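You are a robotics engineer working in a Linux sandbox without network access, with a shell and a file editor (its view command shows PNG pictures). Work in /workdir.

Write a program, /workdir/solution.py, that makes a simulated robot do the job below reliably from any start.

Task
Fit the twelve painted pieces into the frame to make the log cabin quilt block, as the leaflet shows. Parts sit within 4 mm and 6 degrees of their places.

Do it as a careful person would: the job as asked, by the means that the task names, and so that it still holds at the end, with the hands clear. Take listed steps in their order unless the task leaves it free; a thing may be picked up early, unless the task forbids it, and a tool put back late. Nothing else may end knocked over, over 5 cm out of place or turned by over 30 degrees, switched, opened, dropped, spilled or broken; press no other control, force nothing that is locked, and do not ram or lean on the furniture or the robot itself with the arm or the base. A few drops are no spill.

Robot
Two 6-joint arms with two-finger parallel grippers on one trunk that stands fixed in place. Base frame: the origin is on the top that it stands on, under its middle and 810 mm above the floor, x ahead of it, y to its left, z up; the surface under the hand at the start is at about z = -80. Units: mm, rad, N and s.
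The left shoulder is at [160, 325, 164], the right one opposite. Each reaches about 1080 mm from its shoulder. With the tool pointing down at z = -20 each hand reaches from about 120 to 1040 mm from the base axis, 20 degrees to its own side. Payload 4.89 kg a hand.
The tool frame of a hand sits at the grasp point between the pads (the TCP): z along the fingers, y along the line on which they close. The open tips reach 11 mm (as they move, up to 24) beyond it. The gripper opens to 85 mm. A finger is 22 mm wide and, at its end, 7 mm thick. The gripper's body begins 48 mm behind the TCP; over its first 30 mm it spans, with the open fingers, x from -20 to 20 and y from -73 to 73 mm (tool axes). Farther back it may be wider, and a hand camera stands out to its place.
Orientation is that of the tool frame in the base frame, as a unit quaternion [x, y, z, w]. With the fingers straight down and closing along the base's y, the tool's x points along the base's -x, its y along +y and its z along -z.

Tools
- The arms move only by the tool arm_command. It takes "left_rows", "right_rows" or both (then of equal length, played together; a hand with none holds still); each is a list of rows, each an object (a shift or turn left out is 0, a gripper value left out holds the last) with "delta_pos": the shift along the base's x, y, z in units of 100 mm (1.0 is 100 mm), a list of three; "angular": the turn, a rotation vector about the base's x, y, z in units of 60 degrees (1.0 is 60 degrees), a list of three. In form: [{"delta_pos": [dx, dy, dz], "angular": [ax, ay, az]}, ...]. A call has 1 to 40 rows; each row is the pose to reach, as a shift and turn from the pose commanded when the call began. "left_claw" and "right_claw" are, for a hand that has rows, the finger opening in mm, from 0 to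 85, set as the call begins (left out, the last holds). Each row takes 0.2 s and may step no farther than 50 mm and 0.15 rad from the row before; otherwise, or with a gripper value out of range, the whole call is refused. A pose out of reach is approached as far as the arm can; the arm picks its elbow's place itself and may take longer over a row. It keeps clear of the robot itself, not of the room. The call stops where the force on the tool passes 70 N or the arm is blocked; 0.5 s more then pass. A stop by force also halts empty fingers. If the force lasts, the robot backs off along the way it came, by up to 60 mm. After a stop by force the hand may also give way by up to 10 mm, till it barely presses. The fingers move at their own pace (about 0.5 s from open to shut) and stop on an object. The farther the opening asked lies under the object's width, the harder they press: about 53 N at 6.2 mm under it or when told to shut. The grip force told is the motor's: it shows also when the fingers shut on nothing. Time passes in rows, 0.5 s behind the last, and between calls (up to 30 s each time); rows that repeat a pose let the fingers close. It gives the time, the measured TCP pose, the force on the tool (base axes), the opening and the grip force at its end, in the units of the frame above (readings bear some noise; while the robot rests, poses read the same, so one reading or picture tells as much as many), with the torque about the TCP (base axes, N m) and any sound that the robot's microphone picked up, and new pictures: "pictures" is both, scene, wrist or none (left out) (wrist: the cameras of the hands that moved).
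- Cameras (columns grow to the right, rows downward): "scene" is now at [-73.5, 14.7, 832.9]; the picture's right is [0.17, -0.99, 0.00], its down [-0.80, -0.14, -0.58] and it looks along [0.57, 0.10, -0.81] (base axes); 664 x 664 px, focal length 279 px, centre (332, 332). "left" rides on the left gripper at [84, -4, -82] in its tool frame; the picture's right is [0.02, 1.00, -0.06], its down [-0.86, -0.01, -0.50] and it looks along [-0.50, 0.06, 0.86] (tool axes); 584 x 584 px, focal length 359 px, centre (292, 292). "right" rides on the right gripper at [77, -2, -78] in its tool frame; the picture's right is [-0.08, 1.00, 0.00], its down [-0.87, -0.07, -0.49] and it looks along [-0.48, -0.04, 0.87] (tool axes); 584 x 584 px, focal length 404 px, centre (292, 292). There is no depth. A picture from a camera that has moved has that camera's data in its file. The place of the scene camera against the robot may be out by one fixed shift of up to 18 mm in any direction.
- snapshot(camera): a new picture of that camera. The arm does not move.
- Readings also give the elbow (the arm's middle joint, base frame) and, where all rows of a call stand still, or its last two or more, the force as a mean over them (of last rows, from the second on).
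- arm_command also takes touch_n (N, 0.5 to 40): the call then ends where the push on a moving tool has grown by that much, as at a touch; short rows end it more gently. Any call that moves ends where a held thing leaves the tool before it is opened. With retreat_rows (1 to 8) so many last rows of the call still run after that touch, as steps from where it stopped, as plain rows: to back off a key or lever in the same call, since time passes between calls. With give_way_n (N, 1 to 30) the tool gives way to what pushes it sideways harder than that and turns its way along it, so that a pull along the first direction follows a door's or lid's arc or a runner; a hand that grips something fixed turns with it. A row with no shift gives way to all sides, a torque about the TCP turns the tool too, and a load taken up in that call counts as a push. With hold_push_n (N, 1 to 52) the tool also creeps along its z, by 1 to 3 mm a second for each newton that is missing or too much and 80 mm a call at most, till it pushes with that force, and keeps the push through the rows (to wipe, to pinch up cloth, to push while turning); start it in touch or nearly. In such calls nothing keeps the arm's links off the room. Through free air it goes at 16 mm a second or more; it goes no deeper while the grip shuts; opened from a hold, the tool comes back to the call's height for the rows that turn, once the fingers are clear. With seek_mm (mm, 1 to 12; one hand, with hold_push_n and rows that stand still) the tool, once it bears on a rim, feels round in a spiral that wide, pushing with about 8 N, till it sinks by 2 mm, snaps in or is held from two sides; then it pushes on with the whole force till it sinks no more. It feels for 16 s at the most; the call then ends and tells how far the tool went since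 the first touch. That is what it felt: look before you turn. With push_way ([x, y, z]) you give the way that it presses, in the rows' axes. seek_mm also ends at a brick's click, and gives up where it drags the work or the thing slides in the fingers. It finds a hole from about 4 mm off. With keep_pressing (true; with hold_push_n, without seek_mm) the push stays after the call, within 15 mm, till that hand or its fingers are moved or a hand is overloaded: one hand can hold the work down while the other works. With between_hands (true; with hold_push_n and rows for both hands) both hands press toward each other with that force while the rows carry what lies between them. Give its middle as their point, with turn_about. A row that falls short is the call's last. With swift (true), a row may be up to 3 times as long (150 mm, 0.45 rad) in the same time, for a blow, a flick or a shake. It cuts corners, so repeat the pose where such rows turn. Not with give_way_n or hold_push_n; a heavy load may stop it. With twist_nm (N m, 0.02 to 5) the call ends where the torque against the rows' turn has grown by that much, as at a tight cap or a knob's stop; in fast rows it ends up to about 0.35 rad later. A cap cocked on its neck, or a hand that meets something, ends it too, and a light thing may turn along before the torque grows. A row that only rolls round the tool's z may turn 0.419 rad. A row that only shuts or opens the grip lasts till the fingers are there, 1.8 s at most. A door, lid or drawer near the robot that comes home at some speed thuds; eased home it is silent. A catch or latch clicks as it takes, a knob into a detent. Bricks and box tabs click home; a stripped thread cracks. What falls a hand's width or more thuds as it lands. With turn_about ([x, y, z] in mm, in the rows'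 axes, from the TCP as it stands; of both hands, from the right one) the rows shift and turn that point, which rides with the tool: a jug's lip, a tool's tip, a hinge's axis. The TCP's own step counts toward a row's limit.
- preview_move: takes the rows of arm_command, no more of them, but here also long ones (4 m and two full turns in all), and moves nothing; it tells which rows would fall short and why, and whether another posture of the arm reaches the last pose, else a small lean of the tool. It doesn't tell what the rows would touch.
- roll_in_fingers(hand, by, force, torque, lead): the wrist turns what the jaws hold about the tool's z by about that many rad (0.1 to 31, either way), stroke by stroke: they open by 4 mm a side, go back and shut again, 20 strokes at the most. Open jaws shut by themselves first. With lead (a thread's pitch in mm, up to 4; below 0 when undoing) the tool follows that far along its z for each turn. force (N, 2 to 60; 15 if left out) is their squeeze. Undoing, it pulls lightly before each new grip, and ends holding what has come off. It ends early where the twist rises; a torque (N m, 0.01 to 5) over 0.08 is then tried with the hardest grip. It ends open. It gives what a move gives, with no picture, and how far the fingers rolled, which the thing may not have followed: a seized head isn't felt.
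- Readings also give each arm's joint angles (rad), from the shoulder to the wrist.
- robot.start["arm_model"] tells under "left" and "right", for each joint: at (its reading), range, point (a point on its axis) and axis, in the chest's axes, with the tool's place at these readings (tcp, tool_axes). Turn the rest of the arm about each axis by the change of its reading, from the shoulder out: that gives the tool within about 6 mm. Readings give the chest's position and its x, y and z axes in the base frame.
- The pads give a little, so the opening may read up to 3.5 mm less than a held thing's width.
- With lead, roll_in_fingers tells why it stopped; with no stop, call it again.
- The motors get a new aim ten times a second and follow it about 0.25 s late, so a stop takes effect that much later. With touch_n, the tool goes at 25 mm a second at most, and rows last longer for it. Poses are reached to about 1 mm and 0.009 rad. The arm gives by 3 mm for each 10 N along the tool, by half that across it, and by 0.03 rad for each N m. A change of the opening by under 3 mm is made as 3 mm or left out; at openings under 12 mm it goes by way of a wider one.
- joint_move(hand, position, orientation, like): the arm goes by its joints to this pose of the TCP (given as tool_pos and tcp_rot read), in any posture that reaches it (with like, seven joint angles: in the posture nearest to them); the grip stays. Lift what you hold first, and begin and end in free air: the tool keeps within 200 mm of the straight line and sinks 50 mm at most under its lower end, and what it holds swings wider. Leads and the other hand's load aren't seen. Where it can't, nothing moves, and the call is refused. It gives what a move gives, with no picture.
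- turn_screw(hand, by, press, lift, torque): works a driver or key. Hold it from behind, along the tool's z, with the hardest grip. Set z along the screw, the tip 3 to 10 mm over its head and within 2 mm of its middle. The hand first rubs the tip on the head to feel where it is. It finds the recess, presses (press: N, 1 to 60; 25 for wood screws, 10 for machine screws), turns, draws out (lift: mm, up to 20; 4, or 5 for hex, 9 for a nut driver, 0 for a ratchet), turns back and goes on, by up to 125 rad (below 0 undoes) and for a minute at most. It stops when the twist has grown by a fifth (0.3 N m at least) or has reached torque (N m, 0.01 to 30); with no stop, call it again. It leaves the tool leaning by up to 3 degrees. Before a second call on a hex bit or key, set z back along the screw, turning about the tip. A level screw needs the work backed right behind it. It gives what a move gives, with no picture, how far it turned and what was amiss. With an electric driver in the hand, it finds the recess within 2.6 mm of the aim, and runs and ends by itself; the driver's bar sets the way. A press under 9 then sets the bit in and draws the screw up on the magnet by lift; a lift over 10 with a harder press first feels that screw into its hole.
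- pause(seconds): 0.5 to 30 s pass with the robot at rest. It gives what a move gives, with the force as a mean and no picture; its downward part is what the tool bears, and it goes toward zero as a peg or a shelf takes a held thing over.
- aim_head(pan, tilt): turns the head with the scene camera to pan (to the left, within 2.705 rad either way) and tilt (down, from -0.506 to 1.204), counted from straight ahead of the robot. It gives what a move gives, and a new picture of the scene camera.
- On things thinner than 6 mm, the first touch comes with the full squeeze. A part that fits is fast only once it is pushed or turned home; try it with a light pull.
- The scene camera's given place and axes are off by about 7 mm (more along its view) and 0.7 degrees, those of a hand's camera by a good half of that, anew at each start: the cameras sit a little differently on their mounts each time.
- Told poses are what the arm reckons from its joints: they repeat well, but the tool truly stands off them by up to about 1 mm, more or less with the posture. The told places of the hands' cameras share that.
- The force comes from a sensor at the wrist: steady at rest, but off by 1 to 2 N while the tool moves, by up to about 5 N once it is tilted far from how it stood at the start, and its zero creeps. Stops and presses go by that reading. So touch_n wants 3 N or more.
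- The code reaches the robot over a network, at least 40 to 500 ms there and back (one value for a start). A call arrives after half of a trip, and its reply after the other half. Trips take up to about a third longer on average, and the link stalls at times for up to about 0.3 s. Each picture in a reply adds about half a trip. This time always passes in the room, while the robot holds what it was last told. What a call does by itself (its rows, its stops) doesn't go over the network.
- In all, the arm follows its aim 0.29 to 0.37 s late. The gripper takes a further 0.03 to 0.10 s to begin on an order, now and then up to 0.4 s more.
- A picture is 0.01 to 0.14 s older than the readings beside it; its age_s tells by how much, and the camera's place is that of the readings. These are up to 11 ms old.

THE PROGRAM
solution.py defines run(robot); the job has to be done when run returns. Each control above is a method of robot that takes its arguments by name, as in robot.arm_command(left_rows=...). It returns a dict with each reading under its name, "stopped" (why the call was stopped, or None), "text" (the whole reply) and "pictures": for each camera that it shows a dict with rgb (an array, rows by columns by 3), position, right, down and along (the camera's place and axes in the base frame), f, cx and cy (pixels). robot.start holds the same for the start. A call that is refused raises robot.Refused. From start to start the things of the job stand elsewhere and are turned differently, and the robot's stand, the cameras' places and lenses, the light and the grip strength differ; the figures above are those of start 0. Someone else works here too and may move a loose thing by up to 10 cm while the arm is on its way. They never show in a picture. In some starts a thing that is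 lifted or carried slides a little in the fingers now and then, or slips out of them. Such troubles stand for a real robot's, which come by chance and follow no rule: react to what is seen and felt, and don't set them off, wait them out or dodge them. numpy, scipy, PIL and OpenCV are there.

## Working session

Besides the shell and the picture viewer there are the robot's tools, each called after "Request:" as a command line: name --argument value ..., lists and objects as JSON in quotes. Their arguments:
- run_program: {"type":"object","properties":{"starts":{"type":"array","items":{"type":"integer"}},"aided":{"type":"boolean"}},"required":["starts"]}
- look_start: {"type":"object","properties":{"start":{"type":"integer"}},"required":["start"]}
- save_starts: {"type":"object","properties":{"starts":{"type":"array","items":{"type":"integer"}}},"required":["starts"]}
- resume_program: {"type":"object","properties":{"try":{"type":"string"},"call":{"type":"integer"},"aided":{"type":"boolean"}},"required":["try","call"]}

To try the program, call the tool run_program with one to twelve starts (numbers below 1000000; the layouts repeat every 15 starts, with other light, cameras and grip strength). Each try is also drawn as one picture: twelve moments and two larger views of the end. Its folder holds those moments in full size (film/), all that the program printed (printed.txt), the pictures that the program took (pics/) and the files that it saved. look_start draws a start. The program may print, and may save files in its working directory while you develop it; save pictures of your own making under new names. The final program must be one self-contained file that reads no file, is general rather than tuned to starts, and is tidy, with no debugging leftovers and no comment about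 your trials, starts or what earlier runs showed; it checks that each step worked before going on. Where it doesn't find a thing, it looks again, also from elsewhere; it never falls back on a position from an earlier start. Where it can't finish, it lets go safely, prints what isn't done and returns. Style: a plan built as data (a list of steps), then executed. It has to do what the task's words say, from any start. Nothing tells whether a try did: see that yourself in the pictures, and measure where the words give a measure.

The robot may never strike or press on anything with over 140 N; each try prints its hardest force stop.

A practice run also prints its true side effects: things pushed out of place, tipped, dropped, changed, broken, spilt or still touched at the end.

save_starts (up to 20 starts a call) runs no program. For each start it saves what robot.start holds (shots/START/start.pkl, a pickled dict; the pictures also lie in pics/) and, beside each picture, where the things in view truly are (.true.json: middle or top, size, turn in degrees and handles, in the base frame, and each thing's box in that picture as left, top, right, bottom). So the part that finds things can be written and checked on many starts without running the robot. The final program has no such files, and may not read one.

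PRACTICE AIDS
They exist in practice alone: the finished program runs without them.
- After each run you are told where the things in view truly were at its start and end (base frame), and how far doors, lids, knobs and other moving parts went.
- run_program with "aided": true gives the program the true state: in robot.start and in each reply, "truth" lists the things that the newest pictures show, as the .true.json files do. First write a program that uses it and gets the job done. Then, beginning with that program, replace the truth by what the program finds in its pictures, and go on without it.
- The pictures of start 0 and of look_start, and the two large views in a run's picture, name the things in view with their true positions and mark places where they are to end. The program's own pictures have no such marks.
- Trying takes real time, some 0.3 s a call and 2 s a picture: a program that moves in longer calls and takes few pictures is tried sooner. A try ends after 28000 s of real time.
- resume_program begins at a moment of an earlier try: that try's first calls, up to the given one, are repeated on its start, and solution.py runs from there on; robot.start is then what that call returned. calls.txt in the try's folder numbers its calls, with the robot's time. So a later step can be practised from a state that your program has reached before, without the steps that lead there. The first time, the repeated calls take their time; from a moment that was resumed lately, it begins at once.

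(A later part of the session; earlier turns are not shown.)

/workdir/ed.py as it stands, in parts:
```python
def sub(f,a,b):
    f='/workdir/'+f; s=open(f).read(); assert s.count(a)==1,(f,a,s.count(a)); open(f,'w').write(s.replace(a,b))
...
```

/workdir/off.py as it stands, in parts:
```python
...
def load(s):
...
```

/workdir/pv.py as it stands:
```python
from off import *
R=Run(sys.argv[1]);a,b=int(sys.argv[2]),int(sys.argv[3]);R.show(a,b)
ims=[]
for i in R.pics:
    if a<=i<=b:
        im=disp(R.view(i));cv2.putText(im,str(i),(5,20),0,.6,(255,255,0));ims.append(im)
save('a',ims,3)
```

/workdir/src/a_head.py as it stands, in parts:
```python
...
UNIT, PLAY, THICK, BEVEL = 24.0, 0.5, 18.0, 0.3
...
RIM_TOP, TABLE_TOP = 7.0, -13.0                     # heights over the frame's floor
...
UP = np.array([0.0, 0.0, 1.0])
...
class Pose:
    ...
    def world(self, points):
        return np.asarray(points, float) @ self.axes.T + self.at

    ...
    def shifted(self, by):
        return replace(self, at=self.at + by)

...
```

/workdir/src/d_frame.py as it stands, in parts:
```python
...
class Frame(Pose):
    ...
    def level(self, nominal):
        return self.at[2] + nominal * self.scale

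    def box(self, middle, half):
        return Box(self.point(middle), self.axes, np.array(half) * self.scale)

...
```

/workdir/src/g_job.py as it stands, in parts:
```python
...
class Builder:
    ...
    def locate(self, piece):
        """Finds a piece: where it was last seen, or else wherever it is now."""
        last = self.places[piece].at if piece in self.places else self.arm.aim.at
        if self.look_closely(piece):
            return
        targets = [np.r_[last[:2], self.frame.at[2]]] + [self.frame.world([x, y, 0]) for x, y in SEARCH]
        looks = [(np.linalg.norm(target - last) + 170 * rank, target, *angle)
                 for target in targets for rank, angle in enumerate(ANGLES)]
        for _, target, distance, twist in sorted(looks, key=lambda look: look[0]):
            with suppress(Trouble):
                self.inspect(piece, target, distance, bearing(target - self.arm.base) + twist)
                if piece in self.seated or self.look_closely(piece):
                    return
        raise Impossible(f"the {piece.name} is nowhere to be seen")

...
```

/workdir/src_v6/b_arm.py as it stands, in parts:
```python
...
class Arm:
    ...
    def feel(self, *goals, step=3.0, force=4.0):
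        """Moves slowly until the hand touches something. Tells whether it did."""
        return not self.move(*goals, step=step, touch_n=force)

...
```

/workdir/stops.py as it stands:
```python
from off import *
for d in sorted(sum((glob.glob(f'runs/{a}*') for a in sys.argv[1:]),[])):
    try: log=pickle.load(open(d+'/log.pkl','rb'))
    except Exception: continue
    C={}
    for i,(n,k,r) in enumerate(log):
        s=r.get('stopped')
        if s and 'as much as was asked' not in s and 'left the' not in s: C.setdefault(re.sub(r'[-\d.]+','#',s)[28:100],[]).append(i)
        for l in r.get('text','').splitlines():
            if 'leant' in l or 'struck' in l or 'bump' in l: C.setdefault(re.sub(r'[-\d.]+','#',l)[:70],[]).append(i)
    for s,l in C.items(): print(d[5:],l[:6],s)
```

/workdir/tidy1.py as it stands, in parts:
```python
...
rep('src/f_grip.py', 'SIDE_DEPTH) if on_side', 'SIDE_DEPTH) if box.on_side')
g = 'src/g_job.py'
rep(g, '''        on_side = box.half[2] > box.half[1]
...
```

```bash
cd /workdir && cat src/e_things.py; cat dev_tail.py
```

```text
# ---------------------------------------------------------------- the table, the leaflet and the pieces

LEAFLET_SLOPE, LEAFLET_ASPECT = np.pi / 3, 0.72
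LOOSE = [5, 5, 4, 0.08, 0.08, 0.1]          # how far a fit may shift and turn a box that lies anyhow,
FLAT = [3, 3, 0.1, 0.002, 0.002, 0.05]      # and one that can only have slid


def table_tint(frame, views):
    """The table's blueness and greenness, taken from around the frame."""
    square = np.array([heading(angle) for angle in np.arange(0, 2 * np.pi, 0.03)])
    square /= np.abs(square).max(1, keepdims=True)
    points = frame.point(np.vstack([square * (JIG_OUT + gap) for gap in (10, 30, 50)]) + TABLE_TOP * UP)
    return np.median(np.vstack([view.colour(points)[view.shows(points)] for view in views]) @ TINT, axis=0)


def bareness(views, tint, points):
    """For each point, the count of pictures that show bare table there, less those that show something else."""
    total = 0.0
    for view in views:
        off = np.linalg.norm(sample(view.tint, view.project(points)) - tint, axis=-1)
        total = total + view.shows(points) * np.clip((0.045 - off) / 0.015, -1, 1)
    return total


class Table:
    """The table as the first pictures show it, and what borders on it. pieces: the boxes that lay on it then."""

    def __init__(self, frame, views, tint, pieces):
        self.views, self.tint, self.pieces = views, tint, pieces
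        grid = level_grid(frame.at, 560, 8, frame.level(TABLE_TOP))
        labels, _ = ndimage.label(ndimage.binary_opening(bareness(views, tint, grid) > 0, iterations=2))
        around = labels[(np.abs(frame.local(grid)).max(-1) < 200) & (labels > 0)]
        bare = grid[np.isin(labels, around)]
        self.edges = ConvexHull(bare[:, :2]).equations

        def beyond(side, top):
            """All that lies past the table's edge on one side of the frame, up to a height."""
            way = frame.axes[:, :2] @ side
            edge = frame.at * [1, 1, 0] + way * ((bare - frame.at) @ way).max() + top * UP
            return Box(edge + FAR * (way - UP), frame.axes, np.full(3, FAR))

        self.slab = frame.box([0, 0, TABLE_TOP - FAR], np.full(3, FAR))
        self.wall = beyond(NORTH, FAR)
        self.stand = beyond(max(SIDES, key=lambda side: frame.local(np.zeros(3))[:2] @ side), 0.0)    # the robot's

    def from_edge(self, point):
        return -(point[..., :2] @ self.edges[:, :2].T + self.edges[:, 2]).max(-1)

    def is_free(self, points):
        """Whether nothing but pieces was seen at these points."""
        free = bareness(self.views, self.tint, points) > 0
        for box in self.pieces:
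            free |= box.distance(points) < 20
        return free.mean() > 0.97 and self.from_edge(points).min() > 15


def find_leaflet(frame, views, tint):
    """The leaning leaflet north of the frame, as a box that takes in its stand."""
    def card(distance, yaw):
        axes = frame.axes @ turn(yaw * UP) @ turn([LEAFLET_SLOPE, 0, 0])
        return Pose(frame.world([0, distance, TABLE_TOP + 5]), axes)

    def profile(cards, xs, ys):
        points = np.array([[c.world([[x, y, 0] for y in ys]) for x in xs] for c in cards])
        return np.clip(bareness(views, tint, points), -1, 1).mean(-1)

    cards = [card(*place) for place in product(np.arange(140, 340, 4.0), np.arange(-0.4, 0.4, 0.02))]
    xs = np.arange(-120, 121, 30.0)
    lower_edge = (profile(cards, xs, [-9, -5, -2]) - profile(cards, xs, [2, 5, 9, 30])).mean(1)
    best = cards[lower_edge.argmax()]
    xs = np.arange(-400, 400, 2.0)
    paper = -np.cumsum(profile([best], xs, [5, 10, 20, 30, 45, 60])[0])
    length = xs[None] - xs[:, None]
    cover = (paper[None] - paper[:, None]) * (length > 360) * (length < 480)
    left, right = xs[list(np.unravel_index(cover.argmax(), cover.shape))]
    if lower_edge.max() < 1.0 or cover.max() < 120:
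        raise Trouble("the leaflet doesn't show")
    half = np.array([1, LEAFLET_ASPECT, 0.5]) * (right - left) / 2
    return Box(best.world([(left + right) / 2, half[1], -half[2]]), best.axes, half)


def box_edges(box, view, others=()):
    """The points in view on a box's upper and lower edges, in its own axes, with their tangents and edge numbers."""
    eye = view.camera().at
    points, tangents, numbers = [], [], []
    for number, (axis, sign, level) in enumerate(product((0, 1), (-1, 1), (1, -1))):
        if level > 0 or sign * box.local(eye)[axis] > box.half[axis]:
            count = int(np.sqrt(box.half[1 - axis]) * (2.2 if level > 0 else 1.1))
            row = np.full((count, 3), float(level))
            row[:, axis], row[:, 1 - axis] = sign, np.linspace(-1, 1, count) * (1 - 3.5 / box.half[1 - axis])
            points.append(row * (box.half - BEVEL))
            tangents += [np.cross(level * UP, sign * np.eye(3)[axis])] * count
            numbers += [number] * count
    points = np.vstack(points)
    shown = view.shows(box.world(points), others)
    return points[shown], np.array(tangents)[shown], np.array(numbers)[shown]


def fit_box(box, views, spread, reaches, others=()):
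    """Fits a box to its edges. spread: how far it may shift along and turn about its own axes."""
    def moved(x):
        return box.carries(Box(x[:3], turn(x[3:]), box.half))

    def edges(x, view):
        trial = moved(x)
        points, tangents, _ = box_edges(trial, view, others)
        return points, trial.world(points), tangents @ trial.axes.T

    x, _ = fit_edges(views, edges, lambda x, view, keys: view.project(moved(x).world(keys)),
                     np.zeros(6), spread, reaches, others)
    return moved(x)


def support(box, view, others=()):
    """For a box's two ends and two flanks, the share of the outline that lies on an edge; NaN where it is hidden."""
    points, tangents, numbers = box_edges(box, view, others)
    if not len(points):
        return np.full(4, np.nan)
    pixels, normals, good = view.find_edges(box.world(points), tangents @ box.axes.T, 2.5, others)
    misses = [np.abs(((pixels - view.project(box.world(points * [1, 1, z]))) * normals).sum(1)) for z in (1, -1)]
    hits = good * np.clip(1.5 - np.minimum(misses[0], misses[1] + 0.6) / 1.2, 0, 1)
    weights = np.where(numbers % 2, 0.6, 1.0)
    counts = np.bincount(numbers // 2, weights, 4)
    return np.where(counts >= 3, np.bincount(numbers // 2, weights * hits, 4) / np.maximum(counts, 1), np.nan)


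def paint_of(tints):
    """From tints against the table's: True for blue paint, False for light paint, None for anything else."""
    blueness, greenness = np.median(tints, axis=0)
    if np.percentile(tints[:, 0], 15) > 0.055 and greenness < -0.05:
        return True
    even = np.percentile(np.linalg.norm(tints - [blueness, greenness], axis=1), 85) < 0.035
    if even and -0.2 < blueness < 0.05 and np.hypot(blueness, greenness) > 0.033 and -0.22 < greenness < 0.05:
        return False
    return None


def paint_on(box, view, tint):
    points = box.world(np.array(list(product(np.linspace(-0.75, 0.75, 12), (-0.5, 0, 0.5), [1]))) * box.half)
    points = points[view.shows(points)]
    return paint_of(sample(view.tint, view.project(points)) - tint) if len(points) > 3 else None


def patches(view, tint):
    """The outlines of the evenly coloured patches in a picture that may be paint."""
    def slope(image):
        return np.sqrt(sum(cv2.Sobel(image, -1, dx, 1 - dx) ** 2 for dx in (0, 1)).sum(-1))

    shading, hue = slope(cv2.GaussianBlur(view.log @ VIVID, (0, 0), 1.0)), slope(view.tint)
    masks = [shading < level * np.median(shading) for level in (3.5, 2, 6)] + [hue < 2.5 * np.median(hue)]
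    masks.append(cv2.erode(view.tint[..., 0], np.ones((5, 5))) > tint[0] + 0.06)
    for mask in masks:
        _, labels, stats, _ = cv2.connectedComponentsWithStats(np.uint8(mask * view.past_gripper()), connectivity=4)
        for label in np.flatnonzero((stats[1:, 4] > 60) & (stats[1:, 4] < 60000)) + 1:
            left, top, width, height = stats[label, :4]
            window = np.s_[top - 2:top + height + 2, left - 2:left + width + 2]
            patch = labels[window] == label
            if paint_of(view.tint[window][patch] - tint) is not None:
                patch = cv2.dilate(np.uint8(patch), cv2.getStructuringElement(cv2.MORPH_ELLIPSE, (5, 5)))
                outlines, _ = cv2.findContours(patch, cv2.RETR_EXTERNAL, cv2.CHAIN_APPROX_SIMPLE)
                yield outlines[0][:, 0] + [left - 2, top - 2]


def guess_boxes(view, outline, frame):
    """Boxes that a patch may be the top of, with or without the faces toward the camera."""
    eye = view.camera().at
    for foot, on_side in product((TABLE_TOP, -6, 1, 8, THICK), (False, True)):
        height = 2 * piece_half(1, frame.scale, on_side)[2]
        flat = np.float32(view.on_level(outline, frame.level(foot) + height)[:, :2])
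        middle, size, angle = cv2.minAreaRect(flat)
        top = np.array([*middle, frame.level(foot) + height])
        if cv2.contourArea(flat) < 0.72 * np.prod(size) or not view.looks_down_on(top):
            return
        for quarter, units in product((0, 1), range(1, 8)):
            axes, half = turn(UP * np.radians(angle + 90 * quarter)), piece_half(units, frame.scale, on_side)
            ray = (top - eye) @ axes
            spare, slack = np.roll(size, quarter) - 2 * half[:2], 3 + 0.03 * half[:2]
            if (spare > -slack).all() and (spare < height * np.abs(ray[:2] / ray[2]) + slack).all():
                yield units, Box(top + axes @ [*(np.sign(ray[:2]) * np.maximum(spare, 0) / 2), -half[2]], axes, half)


def match(piece, box, views, tint, others=()):
    """How well each picture shows this piece in this place, from 0 to 1; NaN where it shows too little of the place.

    One side of the box may be hidden, if another picture shows that side.
    """
    shares = np.reshape([support(box, view, others) for view in views], (-1, 4))
    hidden = np.isnan(shares)
    shares = np.where(hidden & (hidden.sum(1, keepdims=True) == 1), np.fmin.reduce(shares, initial=np.nan), shares)
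    return (0.7 * shares.mean(1) + 0.3 * shares.min(1)) * [paint_on(box, view, tint) == piece.blue for view in views]


def candidates(view, frame, tint, known):
    """The pieces that one picture seems to show besides the known boxes, as (match, piece, box)."""
    kinds = {(piece.units, piece.blue): piece for piece in PIECES}
    found, known = [], list(known)
    for outline in patches(view, tint):
        behind = view.on_level(outline.mean(0), frame.level(TABLE_TOP))
        if np.abs(frame.local(behind)).max() > 520:
            continue
        for units, box in guess_boxes(view, outline, frame):
            if any(other.hides(view.camera().at, box.at) for other in known):
                continue
            on_table = box.at[2] - box.half[2] < frame.level(TABLE_TOP + 1)
            box = fit_box(box, [view], [4, 4, 2, 0.01, 0.01, 0.1] if on_table else LOOSE, [4, 2.5, 1.5])
            piece = kinds.get((units, paint_on(box, view, tint)))
            merit = match(piece, box, [view], tint)[0] if piece else 0.0
            if merit > 0.65:
                found.append((merit, piece, box))
            if merit > 0.95 and on_table:
                known.append(replace(box, half=box.half + 30 * UP))
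    return found


def leaning_boxes(piece, view, outline, frame):
    """Boxes at any tilt for a piece, if a patch is one of its long faces."""
    hull = cv2.convexHull(np.float32(outline))
    if len(hull) < 4:
        return
    corners = (cv2.approxPolyN(hull, 4).reshape(4, 2) - view.centre) / view.focal
    for seen, on_side in product((corners, np.roll(corners, 1, axis=0)), (False, True)):
        half = piece_half(piece.units, frame.scale, on_side)
        face = np.array([[-1, -1, 0], [-1, 1, 0], [1, 1, 0], [1, -1, 0]]) * half
        _, *answers = cv2.solvePnPGeneric(face, seen, np.eye(3), None, flags=cv2.SOLVEPNP_IPPE)
        for vector, at, error in zip(*answers):
            if error * view.focal < 1.5:
                top = view.camera().carries(Box(at.ravel(), turn(vector), half))
                box = top.shifted(-half[2] * top.axes[:, 2])
                if TABLE_TOP - 6 < frame.local(box.corners())[:, 2].min() < 1.5 * THICK and box.tilt < 1.0:
                    yield upright(box)


def propped_boxes(piece, view, outline, frame):
    """Boxes for a piece that lies partly on the block, if a side of a patch is its lower end."""
    half = piece_half(piece.units, frame.scale)
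    corners = cv2.approxPolyDP(np.float32(outline), 2.5, True)[:, 0]
    for foot, rise in product((TABLE_TOP, 0, RIM_TOP, THICK), (0, 7, 14, 21, 28)):
        pitch = np.arcsin(min(rise / half[0] / 2, 0.7))
        points = view.on_level(corners, frame.level(foot + THICK * np.cos(pitch)))
        for a, b in zip(points, np.roll(points, 1, axis=0)):
            if abs(np.linalg.norm(b - a) - 2 * half[1]) < 2.5 and foot + rise < 30 and frame.spans(a) == (foot >= 0):
                axes = turn(UP * (bearing(b - a) - np.pi / 2)) @ turn([0, -pitch, 0])
                box = Box((a + b) / 2 + axes @ (half * [1, 0, -1]), axes, half)
                if frame.spans(box.corners()):
                    yield box


def upright(box):
    """The same box with its z axis through the face that is turned up most."""
    if box.axes[2, 2] >= abs(box.axes[2, 1]):
        return box
    return replace(box, half=box.half[[0, 2, 1]]).turned([-np.sign(box.axes[2, 1]) * np.pi / 2, 0, 0])


def overlap(box, other):
    spine = box.world(np.linspace(-1, 1, 15)[:, None] * [box.half[0] - 6, 0, 0])
    return other.distance(spine).min() < 3


def weigh(guesses, views, frame, tint, others):
    """Fits guessed (piece, box) to all the pictures. Gives (merit, piece, box, count of pictures that agree)."""
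    tried, weighed = [], []
    for piece, box in guesses:
        alike = [b for p, b in tried if p == piece and b.half[2] == box.half[2]]
        if any(np.abs(b.distance(box.corners())).max() < 2 for b in alike):
            continue
        facing = [view for view in views if view.looks_down_on(box.top) and view.shows(box.corners()).any()]
        showing = [view for view in facing if paint_on(box, view, tint) == piece.blue]
        fitted = fit_box(box, showing, LOOSE, [6, 4, 2.5, 1.5], others)
        tried += [(piece, box), (piece, fitted)]
        matches = match(piece, fitted, facing, tint, others)
        aloft = abs(fitted.corners()[:, 2].min() - frame.level(TABLE_TOP)) > 5
        resting = at_rest(fitted, frame)
        merit = np.nansum(np.maximum(matches - 0.6, -0.25)) - 0.05 * aloft - 0.1 * (resting is fitted)
        weighed.append((merit, piece, resting, (matches > 0.65).sum()))
    return weighed


def find_pieces(views, frame, tint, leaflet, expected, seated, wanted=None):
    """The loose pieces in these pictures, as {piece: (box, count of pictures that agree)}.

    expected: where pieces were last seen. seated: those that are in their slots. wanted: a piece to look harder for.
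    """
    others = [leaflet, *seated.values(), *frame.solids()[:5]]
    guesses = [guess for view in views for guess in candidates(view, frame, tint, [leaflet, *seated.values()])]
    guesses = [(piece, box) for _, piece, box in sorted(guesses, key=lambda guess: -guess[0]) if piece not in seated]
    weighed = weigh([*expected.items(), *guesses], views, frame, tint, others)
    if wanted and not any(piece == wanted and merit > 0.55 for merit, piece, *_ in weighed):
        guesses = [(wanted, box) for view in views for outline in patches(view, tint)
                   for guess in (leaning_boxes, propped_boxes) for box in guess(wanted, view, outline, frame)
                   if paint_on(box, view, tint) == wanted.blue]
        weighed += weigh(guesses, views, frame, tint, others)
    found = {}
    for merit, piece, box, agreeing in sorted(weighed, key=lambda entry: -entry[0]):
        taken = [*others[1:], *(other for other, _ in found.values())]
        if merit > 0.1 and piece not in found and not any(overlap(box, other) for other in taken):
            found[piece] = box, agreeing
    return found


def follow_piece(piece, box, views, tint, others):
    """Where pictures show a piece that lay in the block, or None. The seam at one of its ends may not show."""
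    box = fit_box(box, views, FLAT, [5, 3, 2, 1.5], others)
    shares = np.nan_to_num(np.fmax.reduce([support(box, view, others) for view in views]), nan=0.61)
    repainted = any(paint_on(box, view, tint) == (not piece.blue) for view in views)
    return box if shares[:2].max() > 0.6 and shares[2:].mean() > 0.6 and not repainted else None


def at_rest(box, frame):
    """The box laid exactly flat, if it is seen lying about flat on the table, in the frame or on the block."""
    inside = np.abs(frame.local(box.at)[:2]).max() < RIM_IN * frame.scale
    level = box.half[0] * abs(box.axes[2, 0]) < 1.5 and box.tilt < 0.13
    for foot in (0, THICK) if inside else (TABLE_TOP,):
        flat = box.flat_on(frame.level(foot))
        if level and abs(box.at[2] - flat.at[2]) < (1.8 if inside else 3):
            return flat
    return box


def misfit(box, slot):
    """How far a box is shifted along a slot's axes, and the angle by which it is turned or tilted against it."""
    seen = slot.sees(box)
    period = np.pi if box.half[0] > 1.5 * box.half[1] else np.pi / 2
    return seen.at, np.hypot(wrap(bearing(seen.axes[:, 0]), period), seen.tilt)


def is_seated(box, slot):
    (along, out, up), angle = misfit(box, slot)
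    level = box.half[2] < box.half[1] and abs(up) < 1 and box.tilt < 0.01
    return level and abs(along) < 2.5 and -2.8 < out < 2.2 and np.hypot(along, out) < 3.1 and angle < 0.05


def is_near(box, slot):
    """Whether a piece lies so that pushes can bring it home. One that leans sideways on the rim would jam."""
    shift, angle = misfit(box, slot)
    low = slot.local(box.corners())[:, 2].max() < slot.half[2] + 11 and abs(box.axes[2, 1]) < 0.16
    return box.half[2] < box.half[1] and low and (np.abs(shift) < [10, 11, 6]).all() and angle < 0.35


def held_piece(box, view):
    """Where the hand camera shows a piece that is gripped across and may have slid between the pads."""
    def merit(fit):
        return np.nan_to_num(support(fit, view)[:2], nan=0.7).sum() - 0.2 * min(np.linalg.norm(fit.at - box.at), 3)

    quarter = UP * np.pi / 2 * (abs(box.axes[:, 0] @ view.tool.axes[:, 0]) < 0.5)
    box = box.turned(quarter)
    starts = [box.shifted(box.axes @ [along, 0, down]) for along, down in product((0, -4, 4, -8, 8), (0, -1, -2, -3))]
    best = max((fit_box(start, [view], [1, 1, 0.2, 0.001, 0.001, 0.01], [8, 5, 3, 2]) for start in starts), key=merit)
    DEBUG('held', support(best, view))
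    return best.turned(-quarter)


INJECT = 0.0
RESUME = None
class _Log:
    def __init__(s, robot):
        s._r = robot; s.log = [('start', {}, robot.start)]; s.start = robot.start; s.Refused = robot.Refused
    def __getattr__(s, n):
        f = getattr(s._r, n)
        def g(**k):
            r = f(**k); keep = dict(r)
            keep['pictures'] = {c: {**{a: b for a, b in p.items() if a != 'rgb'}, 'png': cv2.imencode('.png', p['rgb'])[1]} for c, p in r['pictures'].items()}
            s.log.append((n, k, keep))
            for l in r['text'].splitlines():
                if 'leant on' in l or 'was blocked' in l: print('!!', l)
            return r
        return g
_run = run
_B = []
_init = Builder.__init__
def _init2(s, r): _init(s, r); _B.append(s)
Builder.__init__ = _init2
_play = Arm.play
_rng = np.random.default_rng()
def _play2(s, poses, claw=None, picture=False, **o):
    if INJECT and s.load is not None and picture and len(poses) > 3 and _rng.random() < INJECT:
        n = max(1, len(poses) - int(_rng.integers(0, 9)))
        _play(s, poses[:n])
        DEBUG('== test drop', _B[0].held.name, _B[0].frame.local(s.pose.at))
        return _play(s, poses[n:n + 3] or poses[-1:], claw=s.reading('width') + 6, picture=picture, **o)
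    return _play(s, poses, claw, picture, **o)
Arm.play = _play2
_inspect = Builder.inspect
_S = {}
def _state(b):
    t = lambda x: (x.at, x.axes, x.half)
    return dict(frame=(b.frame.at, b.frame.axes, b.frame.scale), mount=b.arm.mount, tint=b.tint, side=b.arm.side, leaflet=t(b.arm.leaflet),
                seated={PIECES.index(p): t(x) for p, x in b.seated.items()}, places={PIECES.index(p): t(x) for p, x in b.places.items()})
def _inspect2(b, piece, *a):
    _S[len(b.robot.log)] = dict(_state(b), piece=piece and PIECES.index(piece))
    n = _inspect(b, piece, *a)
    if n < 2 and piece: DEBUG('  inspect', piece.name, n, b.frame.local(a[0]), a[1])
    return n
Builder.inspect = _inspect2
def run(robot):
    import pickle, builtins, time, traceback
    r = _Log(robot)
    dbg = open('debug.txt', 'w')
    def both(*a):
        builtins.print(f'[{len(r.log)-1}]', *(str(x)[:110] for x in a)); DEBUG('**', *(str(x)[:160] for x in a))
    globals()['print'] = both
    globals()['DEBUG'] = lambda *a: builtins.print(f'[{len(r.log)-1}]', *(round(x, 3) if isinstance(x, float) else x for x in a), file=dbg, flush=True)
    np.set_printoptions(precision=2, suppress=True, linewidth=170)
    if RESUME:
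        d = '/workdir/runs/' + RESUME[0]; H = pickle.load(open(d + '/state.pkl', 'rb'))['history']; st = H[min(k for k in H if k > RESUME[1])]
        log = pickle.load(open(d + '/log.pkl', 'rb')); side = st['side']
        def restore(b):
            b.arm = b.arms[side == 'right']; b.arm.mount = st['mount']; b.arm.leaflet = Box(*st['leaflet']); b.frame = Frame(*st['frame']); b.tint = st['tint']
            b.seated = {PIECES[i]: Box(*x) for i, x in st['seated'].items()}; b.places = {PIECES[i]: Box(*x) for i, x in st['places'].items()}
            vs = [View(dict(q['pictures'][side], rgb=cv2.imdecode(q['pictures'][side]['png'], 1)), b.arm.mount, Pose(np.array(q[side + '_tool_pos']), Rotation.from_quat(q[side + '_tcp_rot']).as_matrix()), q[side + '_width']) for n, k, q in log[1:20] if side in q['pictures']][1:8]
            b.note_table(Table(b.frame, vs, b.tint, [Box(*x) for x in H[min(H)]['places'].values()]))
        r.start = {**log[0][2], **r.start}
        PLAN[:4] = [('restore', restore)]
    try:
        _run(r)
    except Exception:
        DEBUG('**', traceback.format_exc()); raise
    finally:
        b = _B[0]
        truth = r.snapshot(camera='scene').get('truth') or []
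        pickle.dump(r.log, open('log.pkl', 'wb'))
        if b.arm and b.arm.leaflet:
            pickle.dump(dict(_state(b), history=_S), open('state.pkl', 'wb'))
            errs = []
            for p in PIECES:
                slot = b.frame.slot(p)
                ts = [t for t in truth if t['name'].startswith('painted') and round(t['size'][0] / b.frame.scale / 24) == p.units]
                t = min(ts, key=lambda t: np.linalg.norm(slot.at - t['centre']), default=None)
                if t: errs.append((np.linalg.norm(slot.at - t['centre']), abs(np.degrees(wrap(np.radians(t['yaw']) - bearing(slot.axes[:, 0]), np.pi / 2))), t['tilt']))
            if errs: DEBUG('** RESULT', len(errs), 'mm', np.array(errs)[:, 0].round(1), 'deg', np.array(errs)[:, 1].max().round(1), 'tilts', sorted(set(e[2] for e in errs)), 'cpu', round(time.process_time()), 't', r.log[-2][2]['time_s'])
```

```bash
cd /workdir && python3 - <<'EOF'
from ed import *
sub('src/e_things.py', 'level = box.half[2] < box.half[1] and', 'level = not box.on_side and')
sub('src/e_things.py', 'return box.half[2] < box.half[1] and low', 'return not box.on_side and low')
sub('src/g_job.py', '''            with suppress(Trouble):
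                arm.feel(arm.aim.shifted(UP * (self.frame.level(TABLE_TOP + THICK / 2) - arm.aim.world(arm.load.at)[2])))
''', '''            height = arm.aim.world(arm.load.at)[2] - self.frame.level(TABLE_TOP + THICK / 2)
            with suppress(Trouble):
                arm.feel(arm.aim.shifted(-height * UP))
''')
EOF
./mk.sh && time python3 syn2.py 0 15 2>&1 | tail -20
```

```text
1704 solution.py
4 4 ok 2 {'NEG follow<travel<pick -1.00': 1} {}
7 7 ok 3 {'NEG follow<travel<pick -1.00': 1} {}
11 11 ok 3 {'NEG follow<travel<pick -1.00': 1} {}
failed 0
real	0m16.284s
user	0m31.415s
sys	0m0.122s
```

```bash
cd /workdir && cat syn2.py; sed -n 1,200p syn.py
```

```text
"""planner test on the real layouts; seeds >= 15 move / tip pieces"""
import syn
from syn import *
D=['021_start45','021_start46','021_start47','021_start48','021_start49','021_start50','021_start51','021_start52','021_start53','021_start54','021_start55','019_start41','019_start42','020_start43','019_start44']
H=[pickle.load(open(f'runs/{d}/state.pkl','rb'))['history'] for d in D]
def layout(seed):
    g=np.random.default_rng(seed); s=seed%15; h=H[s]; st=h[min(h)]; f=Frame(*st['frame']); lf=Box(*st['leaflet']); P={}
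    for j in sorted(h):
        for i,b in h[j]['places'].items(): P.setdefault(PIECES[i],Box(*b))
    P={p:b.flat_on(f.level(TABLE_TOP)) for p,b in P.items()}
    foot=Box(lf.world([0,-lf.half[1],lf.half[2]]),f.axes@turn(UP*bearing(f.sees(lf).axes[:,0])),np.array([lf.half[0],120,50])); foot=foot.shifted(120*foot.axes[:,1])
    if seed>=15:
        for p in PIECES:
            for _ in range(200):
                hf=piece_half(p.units,f.scale,g.random()<SIDE)
                b=replace(P[p],half=hf).shifted(g.uniform(30,100)*heading(g.uniform(0,7))).turned(UP*g.uniform(-.3,.3)).flat_on(f.level(TABLE_TOP)); pts=b.footprint()+3*UP; l=f.local(pts)
                if clearance(pts,[foot,*(x for q,x in P.items() if q!=p),*f.solids()])>4 and l[:,1].min()>-195 and l[:,0].max()<445: P[p]=b; break
    return s,st['side'],f,lf,P,198
SIDE=float(os.environ.get('SIDE',.05))
syn.layout=layout
if __name__=='__main__':
    with mp.Pool(2) as Pl:
        n=0
        for r in Pl.imap(one,range(int(sys.argv[1]),int(sys.argv[2]))):
            n+=r[2]=='FAIL'
            if r[4] or r[5] or r[3]>20: print(*r,flush=True)
        print('failed',n)
"""planner test on random layouts, kinematics only: python3 syn.py FROM TO"""
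import off
from off import *
import multiprocessing as mp, time, io, contextlib
cv2.setNumThreads(1)
L=pickle.load(open('layouts.pkl','rb'))
START={s:pickle.load(open(f'shots/{s}/start.pkl','rb')) for s in L}
def layout(seed):
    g=np.random.default_rng(seed); s=int(g.choice([*range(15),0,1,14])); l=L[s]
    f=Frame(*l['frame']); f=replace(f.shifted(np.r_[g.uniform(-25,25,2),0]).turned(UP*g.uniform(-.06,.06)),scale=g.uniform(.925,1.07))
    lf=Box(*l['leaflet']); axes=f.axes@turn(UP*g.uniform(-.26,.26))@turn([LEAFLET_SLOPE,0,0])
    lf=Box(Pose(f.world([g.uniform(-80,127),g.uniform(205,262),-8]),axes).world([0,lf.half[1],-lf.half[2]]),axes,lf.half)
    foot=Box(lf.world([0,-lf.half[1],lf.half[2]]),f.axes@turn(UP*bearing(f.sees(lf).axes[:,0])),np.array([lf.half[0],120,50])); foot=foot.shifted(120*foot.axes[:,1])
    P={}; south=198+0*g.uniform(170,215)
    for p in PIECES:
        while True:
            h=piece_half(p.units,f.scale,g.random()<.03)
            b=Box(np.r_[f.world([g.uniform(-365,365),g.uniform(-190,YMAX),0])[:2],f.level(TABLE_TOP)+h[2]],turn(UP*g.uniform(0,7)),h)
            pts=b.footprint()+3*UP
            if 315<np.linalg.norm((b.at-l['base'])[:2])<1065 and clearance(pts,[foot,*P.values(),*f.solids()])>GAP and f.local(pts)[:,1].min()>-south+8 and np.linalg.norm(b.at-f.at)<400: break
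        P[p]=b
    return s,l['side'],f,lf,P,south
GAP=12; YMAX=float(os.environ.get('YMAX',300))
def one(seed,verbose=False):
    s,side,f,lf,P,south=layout(seed)
    class Rb: start=START[s]; Refused=KeyError
    b=Builder(Rb); arm=b.arm=b.arms[side=='right']; arm.leaflet=lf; b.frame=f; b.places=dict(P); arm.reply=dict(Rb.start)
    arm.aim=Pose(f.at+90*UP,hand_axes(bearing(f.at-arm.base)))
    N=Counter()
    def play(s,poses,claw=None,picture=False,**o):
        if claw is not None: s.reply[side+'_width']=claw; s.reply[side+'_finger_force']=30
        low=min(s.room(p) for p in poses)
        if low<0: N['NEG %s %.2f'%('<'.join(sys._getframe(i).f_code.co_name for i in (2,3,4)),low)]+=1
        ps=[s.aim,*poses]
        if max(np.linalg.norm(a.at-c.at) for a,c in zip(ps,ps[1:]))>50 or max(np.linalg.norm(turn_vector(a.axes.T@c.axes)) for a,c in zip(ps,ps[1:]))>.15: N['REFUSED']+=1
        s.aim=poses[-1]; s.reply[side+'_tool_pos']=s.aim.at; s.reply[side+'_tcp_rot']=Rotation.from_matrix(s.aim.axes).as_quat()
        if 'hold_push_n' in o: N['drag']+=1
        return not ('touch_n' in o and s.reply[side+'_width']==0)
    Arm.play=play; Arm.view=lambda s:None
    off.fit_box=off.held_piece=off.follow_frame=lambda x,*a:x; off.paint_on=lambda *a:None; off.support=lambda *a:np.ones(4); Builder.note_block=lambda *a:None
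    def find(views,frame,tint,leaflet,expected,seated,wanted=None):
        return {p:(x if frame.spans(x.at) else x.flat_on(frame.level(TABLE_TOP)),2) for p,x in expected.items()}
    off.find_pieces=find
    class T:
        def from_edge(s,p): l=f.local(p); return np.minimum(l[...,1]+south,450-np.abs(l[...,0]))
        def is_free(s,p): return s.from_edge(p).min()>15 and (f.local(p)[:,1]<200).all()
    T.slab=f.box([0,0,TABLE_TOP-FAR],np.full(3,FAR)); T.wall=Box(f.world([0,490+FAR,0]),f.axes,np.full(3,FAR)); T.stand=Box(np.r_[f.world([448+FAR,0,0])[:2],-FAR],f.axes,np.full(3,FAR))
    b.note_table(T())
    t=time.time(); out=io.StringIO(); res='ok'
    with contextlib.redirect_stdout(out):
        for p in PIECES:
            for k in range(5):
                try:
                    if b.held: b.put_back()
                    elif p not in b.seated: b.advance(p)
                except Trouble as e: print(p.name,e,f.local(P[p].at).round(),round(np.linalg.norm((P[p].at-arm.base)[:2])),round(lf.distance(P[p].corners()).min()),'side'*int(P[p].half[2]>P[p].half[1])); b.skew=wrap(b.skew+.5,1.5)
                except Impossible as e: print(e); break
            if p not in b.seated:
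                res='FAIL'
                if verbose: return b,p
                b.places.pop(p,None); b.seated[p]=f.slot(p); b.held=arm.load=None
    return seed,s,res,round(time.time()-t),dict(N),dict(Counter(out.getvalue().splitlines()))
if __name__=='__main__':
    with mp.Pool(2) as Pl:
        n=0
        for r in Pl.imap(one,range(int(sys.argv[1]),int(sys.argv[2]))):
            n+=r[2]=='FAIL'
            if r[4] or r[5] or r[3]>40: print(*r,flush=True)
        print('failed',n)
```

Request:
run_program --starts '[75,78,81,85,80,87]' --aided true

```text
start 75: the program ran to its end; ended at 744 s after 233 calls; force stops 0; side effects: none; picture: runs/027_start75/film.png
truly, at the start (base frame, mm): painted square middle [850.0, 310.0, -72.0], turned -171.0 degrees; painted strip middle [566.0, 354.0, -72.0], turned 147.0 degrees; painted strip middle [968.0, 408.0, -72.0], turned -87.0 degrees; painted strip middle [413.0, 277.0, -72.0], turned -167.0 degrees; painted strip middle [996.0, 737.0, -72.0], turned 41.0 degrees; painted strip middle [1027.0, 660.0, -72.0], turned 76.0 degrees; painted strip middle [492.0, 439.0, -72.0], turned -130.0 degrees; painted strip middle [961.0, 498.0, -72.0], turned -138.0 degrees; painted strip middle [850.0, 667.0, -72.0], turned -42.0 degrees; painted strip middle [590.0, 542.0, -72.0], turned -139.0 degrees; painted strip middle [679.0, 187.0, -72.0], turned 75.0 degrees; painted strip middle [912.0, 554.0, -72.0], turned -153.0 degrees
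truly, at the end (base frame, mm): painted square middle [720.0, 424.0, -59.0], turned -139.0 degrees; painted strip middle [714.0, 447.0, -59.0], turned -139.0 degrees; painted strip middle [746.0, 461.0, -59.0], turned -49.0 degrees; painted strip middle [751.0, 421.0, -59.0], turned -139.0 degrees; painted strip middle [703.0, 410.0, -59.0], turned -49.0 degrees; painted strip middle [699.0, 464.0, -59.0], turned 40.0 degrees; painted strip middle [763.0, 475.0, -59.0], turned -49.0 degrees; painted strip middle [765.0, 405.0, -59.0], turned -139.0 degrees; painted strip middle [685.0, 395.0, -59.0], turned -50.0 degrees; painted strip middle [684.0, 482.0, -59.0], turned -139.0 degrees; painted strip middle [779.0, 490.0, -59.0], turned 131.0 degrees; painted strip middle [779.0, 388.0, -59.0], turned -139.0 degrees; block frame middle [745.0, 429.0, -64.0], turned -139.0 degrees; block leaflet middle [921.0, 146.0, 52.0], turned -130.0 degrees
[232] The block is complete.

start 78: the program ran to its end; ended at 721 s after 229 calls; force stops 0; side effects: none; picture: runs/027_start78/film.png
truly, at the start (base frame, mm): painted square middle [603.0, -252.0, -66.0], turned 87.0 degrees; painted strip middle [543.0, -401.0, -66.0], turned -164.0 degrees; painted strip middle [902.0, -192.0, -66.0], turned -112.0 degrees; painted strip middle [526.0, -253.0, -66.0], turned 178.0 degrees; painted strip middle [969.0, -284.0, -66.0], turned 167.0 degrees; painted strip middle [966.0, -449.0, -66.0], turned -55.0 degrees; painted strip middle [538.0, -117.0, -66.0], turned -12.0 degrees; painted strip middle [1019.0, -352.0, -66.0], turned 174.0 degrees; painted strip middle [846.0, -95.0, -66.0], turned 11.0 degrees; painted strip middle [454.0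, -209.0, -66.0], turned 4.0 degrees; painted strip middle [553.0, -329.0, -66.0], turned -151.0 degrees; painted strip middle [1025.0, -177.0, -66.0], turned 153.0 degrees; block leaflet middle [675.0, -580.0, 61.0], turned -169.0 degrees; block frame middle [749.0, -267.0, -58.0], turned -179.0 degrees
truly, at the end (base frame, mm): painted square middle [726.0, -255.0, -54.0], turned 91.0 degrees; painted strip middle [737.0, -233.0, -54.0], turned -179.0 degrees; painted strip middle [770.0, -243.0, -54.0], turned -89.0 degrees; painted strip middle [748.0, -277.0, -54.0], turned -179.0 degrees; painted strip middle [703.0, -255.0, -54.0], turned 91.0 degrees; painted strip middle [736.0, -210.0, -54.0], turned 0.0 degrees; painted strip middle [792.0, -243.0, -54.0], turned -89.0 degrees; painted strip middle [748.0, -299.0, -54.0], turned -179.0 degrees; painted strip middle [681.0, -255.0, -54.0], turned -89.0 degrees; painted strip middle [735.0, -188.0, -54.0], turned 1.0 degrees; painted strip middle [814.0, -242.0, -54.0], turned -89.0 degrees; painted strip middle [749.0, -321.0, -54.0], turned 1.0 degrees; block frame middle [748.0, -267.0, -58.0], turned -179.0 degrees; block leaflet middle [675.0, -580.0, 61.0], turned -169.0 degrees
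[228] The block is complete.

start 81: the program ran to its end; ended at 662 s after 227 calls; force stops 0; side effects: none; picture: runs/027_start81/film.png
truly, at the start (base frame, mm): painted square middle [572.0, -230.0, -68.0], turned -85.0 degrees; painted strip middle [714.0, -98.0, -68.0], turned 168.0 degrees; painted strip middle [901.0, -297.0, -68.0], turned -151.0 degrees; painted strip middle [580.0, -378.0, -68.0], turned 62.0 degrees; painted strip middle [964.0, -424.0, -68.0], turned -135.0 degrees; painted strip middle [865.0, -91.0, -68.0], turned 164.0 degrees; painted strip middle [441.0, -201.0, -68.0], turned -1.0 degrees; painted strip middle [936.0, -357.0, -68.0], turned 173.0 degrees; painted strip middle [968.0, -165.0, -68.0], turned -168.0 degrees; painted strip middle [603.0, -80.0, -68.0], turned 6.0 degrees; painted strip middle [759.0, -431.0, -68.0], turned -165.0 degrees; painted strip middle [1086.0, -302.0, -68.0], turned -65.0 degrees; block leaflet middle [667.0, -608.0, 65.0], turned -179.0 degrees; block frame middle [740.0, -261.0, -60.0], turned 177.0 degrees
truly, at the end (base frame, mm): painted square middle [718.0, -247.0, -56.0], turned -93.0 degrees; painted strip middle [730.0, -226.0, -56.0], turned 177.0 degrees; painted strip middle [762.0, -238.0, -56.0], turned -93.0 degrees; painted strip middle [738.0, -270.0, -56.0], turned -3.0 degrees; painted strip middle [696.0, -245.0, -56.0], turned -93.0 degrees; painted strip middle [731.0, -203.0, -56.0], turned 176.0 degrees; painted strip middle [784.0, -239.0, -56.0], turned -93.0 degrees; painted strip middle [737.0, -292.0, -56.0], turned 177.0 degrees; painted strip middle [673.0, -244.0, -56.0], turned -93.0 degrees; painted strip middle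 [732.0, -180.0, -56.0], turned -3.0 degrees; painted strip middle [806.0, -240.0, -56.0], turned -93.0 degrees; painted strip middle [736.0, -315.0, -56.0], turned 177.0 degrees; block frame middle [739.0, -260.0, -60.0], turned 177.0 degrees; block leaflet middle [667.0, -608.0, 65.0], turned -179.0 degrees
[226] The block is complete.

start 85: the program ran to its end; ended at 657 s after 233 calls; force stops 0; side effects: none; picture: runs/027_start85/film.png
truly, at the start (base frame, mm): painted square middle [626.0, -52.0, -67.0], turned -140.0 degrees; painted strip middle [600.0, -403.0, -67.0], turned 144.0 degrees; painted strip middle [685.0, -65.0, -67.0], turned -171.0 degrees; painted strip middle [550.0, -102.0, -67.0], turned 172.0 degrees; painted strip middle [829.0, -71.0, -67.0], turned 72.0 degrees; painted strip middle [988.0, -254.0, -67.0], turned 25.0 degrees; painted strip middle [437.0, -239.0, -67.0], turned 25.0 degrees; painted strip middle [986.0, -382.0, -67.0], turned 167.0 degrees; painted strip middle [983.0, -128.0, -67.0], turned -162.0 degrees; painted strip middle [434.0, -140.0, -67.0], turned -149.0 degrees; painted strip middle [551.0, -220.0, -67.0], turned -90.0 degrees; painted strip middle [819.0, -391.0, -67.0], turned -169.0 degrees; block leaflet middle [736.0, -557.0, 59.0], turned 179.0 degrees; block frame middle [740.0, -232.0, -59.0], turned 179.0 degrees
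truly, at the end (base frame, mm): painted square middle [717.0, -219.0, -55.0], turned 179.0 degrees; painted strip middle [728.0, -197.0, -55.0], turned 179.0 degrees; painted strip middle [762.0, -208.0, -55.0], turned 89.0 degrees; painted strip middle [739.0, -241.0, -55.0], turned 179.0 degrees; painted strip middle [695.0, -218.0, -55.0], turned 89.0 degrees; painted strip middle [728.0, -174.0, -55.0], turned -2.0 degrees; painted strip middle [784.0, -208.0, -55.0], turned 89.0 degrees; painted strip middle [738.0, -263.0, -55.0], turned 179.0 degrees; painted strip middle [672.0, -217.0, -55.0], turned -91.0 degrees; painted strip middle [729.0, -151.0, -55.0], turned 179.0 degrees; painted strip middle [806.0, -208.0, -55.0], turned -91.0 degrees; painted strip middle [738.0, -285.0, -55.0], turned 179.0 degrees; block frame middle [739.0, -231.0, -59.0], turned 179.0 degrees; block leaflet middle [736.0, -557.0, 59.0], turned 179.0 degrees
[105] Fitting the long cream strip: it slipped out of the fingers.
[128] Fitting the short blue strip: it slipped out of the fingers.
[232] The block is complete.

start 80: the program ran to its end; ended at 664 s after 219 calls; force stops 0; side effects: none; picture: runs/027_start80/film.png
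truly, at the start (base frame, mm): painted square middle [618.0, -107.0, -66.0], turned 114.0 degrees; painted strip middle [598.0, -178.0, -66.0], turned -21.0 degrees; painted strip middle [707.0, -85.0, -66.0], turned -132.0 degrees; painted strip middle [420.0, -198.0, -66.0], turned 171.0 degrees; painted strip middle [964.0, -343.0, -66.0], turned 37.0 degrees; painted strip middle [848.0, -454.0, -66.0], turned 178.0 degrees; painted strip middle [491.0, -322.0, -66.0], turned -171.0 degrees; painted strip middle [967.0, -409.0, -66.0], turned 178.0 degrees; painted strip middle [1020.0, -218.0, -66.0], turned -140.0 degrees; painted strip middle [463.0, -124.0, -66.0], turned 18.0 degrees; painted strip middle [578.0, -260.0, -66.0], turned -172.0 degrees; painted strip middle [934.0, -177.0, -64.0], turned -84.0 degrees; block leaflet middle [674.0, -592.0, 50.0], turned 178.0 degrees
truly, at the end (base frame, mm): painted square middle [757.0, -259.0, -53.0], turned 85.0 degrees; painted strip middle [772.0, -236.0, -53.0], turned -5.0 degrees; painted strip middle [808.0, -251.0, -53.0], turned -95.0 degrees; painted strip middle [779.0, -286.0, -53.0], turned 175.0 degrees; painted strip middle [732.0, -257.0, -53.0], turned 85.0 degrees; painted strip middle [774.0, -210.0, -53.0], turned 175.0 degrees; painted strip middle [833.0, -253.0, -53.0], turned -95.0 degrees; painted strip middle [777.0, -311.0, -53.0], turned 175.0 degrees; painted strip middle [706.0, -254.0, -53.0], turned -95.0 degrees; painted strip middle [775.0, -184.0, -53.0], turned -5.0 degrees; painted strip middle [858.0, -255.0, -53.0], turned -95.0 degrees; painted strip middle [775.0, -336.0, -53.0], turned -5.0 degrees; block frame middle [781.0, -275.0, -58.0], turned 175.0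 degrees; block leaflet middle [674.0, -592.0, 50.0], turned 178.0 degrees
[218] The block is complete.

start 87: the program ran to its end; ended at 667 s after 235 calls; force stops 0; side effects: none; picture: runs/027_start87/film.png
truly, at the start (base frame, mm): painted square middle [589.0, -407.0, -63.0], turned -25.0 degrees; painted strip middle [516.0, -485.0, -63.0], turned 178.0 degrees; painted strip middle [862.0, -182.0, -63.0], turned -170.0 degrees; painted strip middle [618.0, -304.0, -61.0], turned 92.0 degrees; painted strip middle [787.0, -184.0, -63.0], turned 70.0 degrees; painted strip middle [1050.0, -478.0, -63.0], turned -80.0 degrees; painted strip middle [541.0, -204.0, -63.0], turned -172.0 degrees; painted strip middle [945.0, -497.0, -63.0], turned -153.0 degrees; painted strip middle [933.0, -265.0, -63.0], turned -110.0 degrees; painted strip middle [509.0, -271.0, -63.0], turned 174.0 degrees; painted strip middle [399.0, -382.0, -63.0], turned 125.0 degrees; painted strip middle [1073.0, -266.0, -63.0], turned 166.0 degrees; block leaflet middle [637.0, -650.0, 53.0], turned 177.0 degrees
truly, at the end (base frame, mm): painted square middle [722.0, -341.0, -50.0], turned -4.0 degrees; painted strip middle [736.0, -318.0, -50.0], turned 176.0 degrees; painted strip middle [772.0, -333.0, -50.0], turned -94.0 degrees; painted strip middle [744.0, -367.0, -50.0], turned -4.0 degrees; painted strip middle [697.0, -339.0, -50.0], turned 86.0 degrees; painted strip middle [737.0, -293.0, -50.0], turned 175.0 degrees; painted strip middle [796.0, -334.0, -50.0], turned 86.0 degrees; painted strip middle [742.0, -391.0, -50.0], turned 176.0 degrees; painted strip middle [672.0, -337.0, -50.0], turned -94.0 degrees; painted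 strip middle [739.0, -268.0, -50.0], turned 176.0 degrees; painted strip middle [821.0, -335.0, -50.0], turned 86.0 degrees; painted strip middle [741.0, -416.0, -50.0], turned -4.0 degrees; block frame middle [746.0, -356.0, -54.0], turned 176.0 degrees; block leaflet middle [637.0, -650.0, 53.0], turned 177.0 degrees
[234] The block is complete.
```

```bash
cd /workdir && grep RESULT runs/027*/debug.txt; python3 stops.py 027; grep '\*\*' runs/027*/debug.txt | grep -v RESULT; python3 pv.py 027_start85 100 108 | cut -c1-260; python3 pv.py 027_start85 123 130 | cut -c1-260
```

```text
runs/027_start75/debug.txt:[233] ** RESULT 12 mm [0.8 0.5 0.8 0.7 1.4 0.7 0.7 1.6 1.7 1.4 1.5 2. ] deg 0.8 tilts [0] cpu 93 t 743.0
runs/027_start78/debug.txt:[229] ** RESULT 12 mm [0.2 0.8 0.6 0.8 0.8 0.5 1.1 1.2 0.7 1.2 1.3 0.7] deg 0.9 tilts [0] cpu 98 t 720.6
runs/027_start80/debug.txt:[219] ** RESULT 12 mm [0.5 0.6 0.7 1.4 0.3 0.3 0.9 1.4 1.3 1.7 1.2 1.4] deg 0.0 tilts [0, 180] cpu 101 t 663.5
runs/027_start81/debug.txt:[227] ** RESULT 12 mm [0.2 0.5 1.  1.  1.  0.5 1.3 1.  0.8 1.3 1.6 0.4] deg 0.9 tilts [0] cpu 92 t 661.2
runs/027_start85/debug.txt:[233] ** RESULT 12 mm [0.9 1.2 1.2 1.4 1.4 1.8 1.6 2.1 2.2 2.  2.1 2.2] deg 1.2 tilts [0] cpu 96 t 656.4
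runs/027_start87/debug.txt:[235] ** RESULT 12 mm [0.9 0.5 0.6 1.8 1.3 1.2 1.4 2.4 1.6 1.1 1.8 1.8] deg 0.9 tilts [0] cpu 82 t 666.6
runs/027_start75/debug.txt:[232] ** The block is complete.
runs/027_start78/debug.txt:[228] ** The block is complete.
runs/027_start80/debug.txt:[218] ** The block is complete.
runs/027_start81/debug.txt:[226] ** The block is complete.
runs/027_start85/debug.txt:[105] ** Fitting the long cream strip: it slipped out of the fingers.
runs/027_start85/debug.txt:[128] ** Fitting the short blue strip: it slipped out of the fingers.
runs/027_start85/debug.txt:[232] ** The block is complete.
runs/027_start87/debug.txt:[234] ** The block is complete.
100 287.3 5 {'right_claw': 0.0} [-216.85  107.24  137.  ] [  27.31 -166.34] [0.1, 0.5, -0.4] 0.0 39.0  *
101 291.9 7 {} [-182.17   77.62   65.77] [-2.39  1.52] [0.0, -0.3, 0.3] 0.0 39.4  
102 293.4 4 {'right_claw': 31.9} [-181.37   77.43   30.27] [-2.39  1.52] [0.1, 0.0, 0.3] 31.8 0.1  *
103 297.2 15 {'touch_n': 4.0} [-181.57   77.53   -0.03] [-2.39  1.52] [0.0, 0.3, 0.4] 31.8 0.0  
104 299.0 4 {'right_claw': 17.7} [-181.56   77.58    0.17] [-0.43  1.95] [-0.4, 0.0, 0.5] 22.0 23.2  
105 300.5 17 {} [-170.87   70.48   21.67] [-2.37  1.55] [0.4, -0.1, -0.9] 17.5 0.1 stopped in row 5 (right hand): the held thing left the tool; the comma *
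106 302.1 4 {'right_claw': 25.5} [-171.21   70.37   21.37] [-1.96 -0.41] [0.2, 0.1, -0.1] 25.5 0.1  
107 304.5 8 {} [-171.41   70.26   81.67] [-1.96 -0.41] [-0.2, 0.6, -1.0] 25.5 0.1  
108 306.2 5 {'right_claw': 0.0} [-144.6    13.03  152.07] [-2.   -0.12] [0.3, -0.3, 0.0] 0.0 38.9  *
123 347.6 6 {'right_claw': 0.0} [278.84  81.6  130.07] [1.85 2.14] [-0.7, 0.4, -0.4] 0.0 39.2  *
124 350.4 5 {} [302.97  23.39  65.37] [3.46 2.83] [-0.2, 0.0, 0.0] 0.0 39.2  
125 351.9 4 {'right_claw': 31.9} [302.86  23.16  29.47] [ 0.44 -1.95] [0.1, -0.2, 0.6] 31.8 0.1  *
126 355.8 15 {'touch_n': 4.0} [302.52  23.15   0.07] [ 0.88 -3.9 ] [0.1, 0.2, 0.2] 31.8 0.0  
127 357.5 4 {'right_claw': 17.7} [302.52  23.15   0.17] [ 0.88 -3.9 ] [-0.1, 0.1, 0.7] 22.0 23.2  
128 359.7 24 {} [239.92  16.95  28.27] [-2.52  1.28] [-0.4, -0.3, 0.0] 16.1 0.1 stopped in row 8 (right hand): the held thing left the tool; the comma *
129 361.9 4 {'right_claw': 24.1} [239.92  17.15  28.07] [-2.52  1.28] [-0.5, -0.2, -0.2] 24.1 0.1  
130 364.2 8 {} [240.22  17.15  88.27] [-2.52  1.28] [-0.2, -0.2, -0.3] 24.1 0.0  
```

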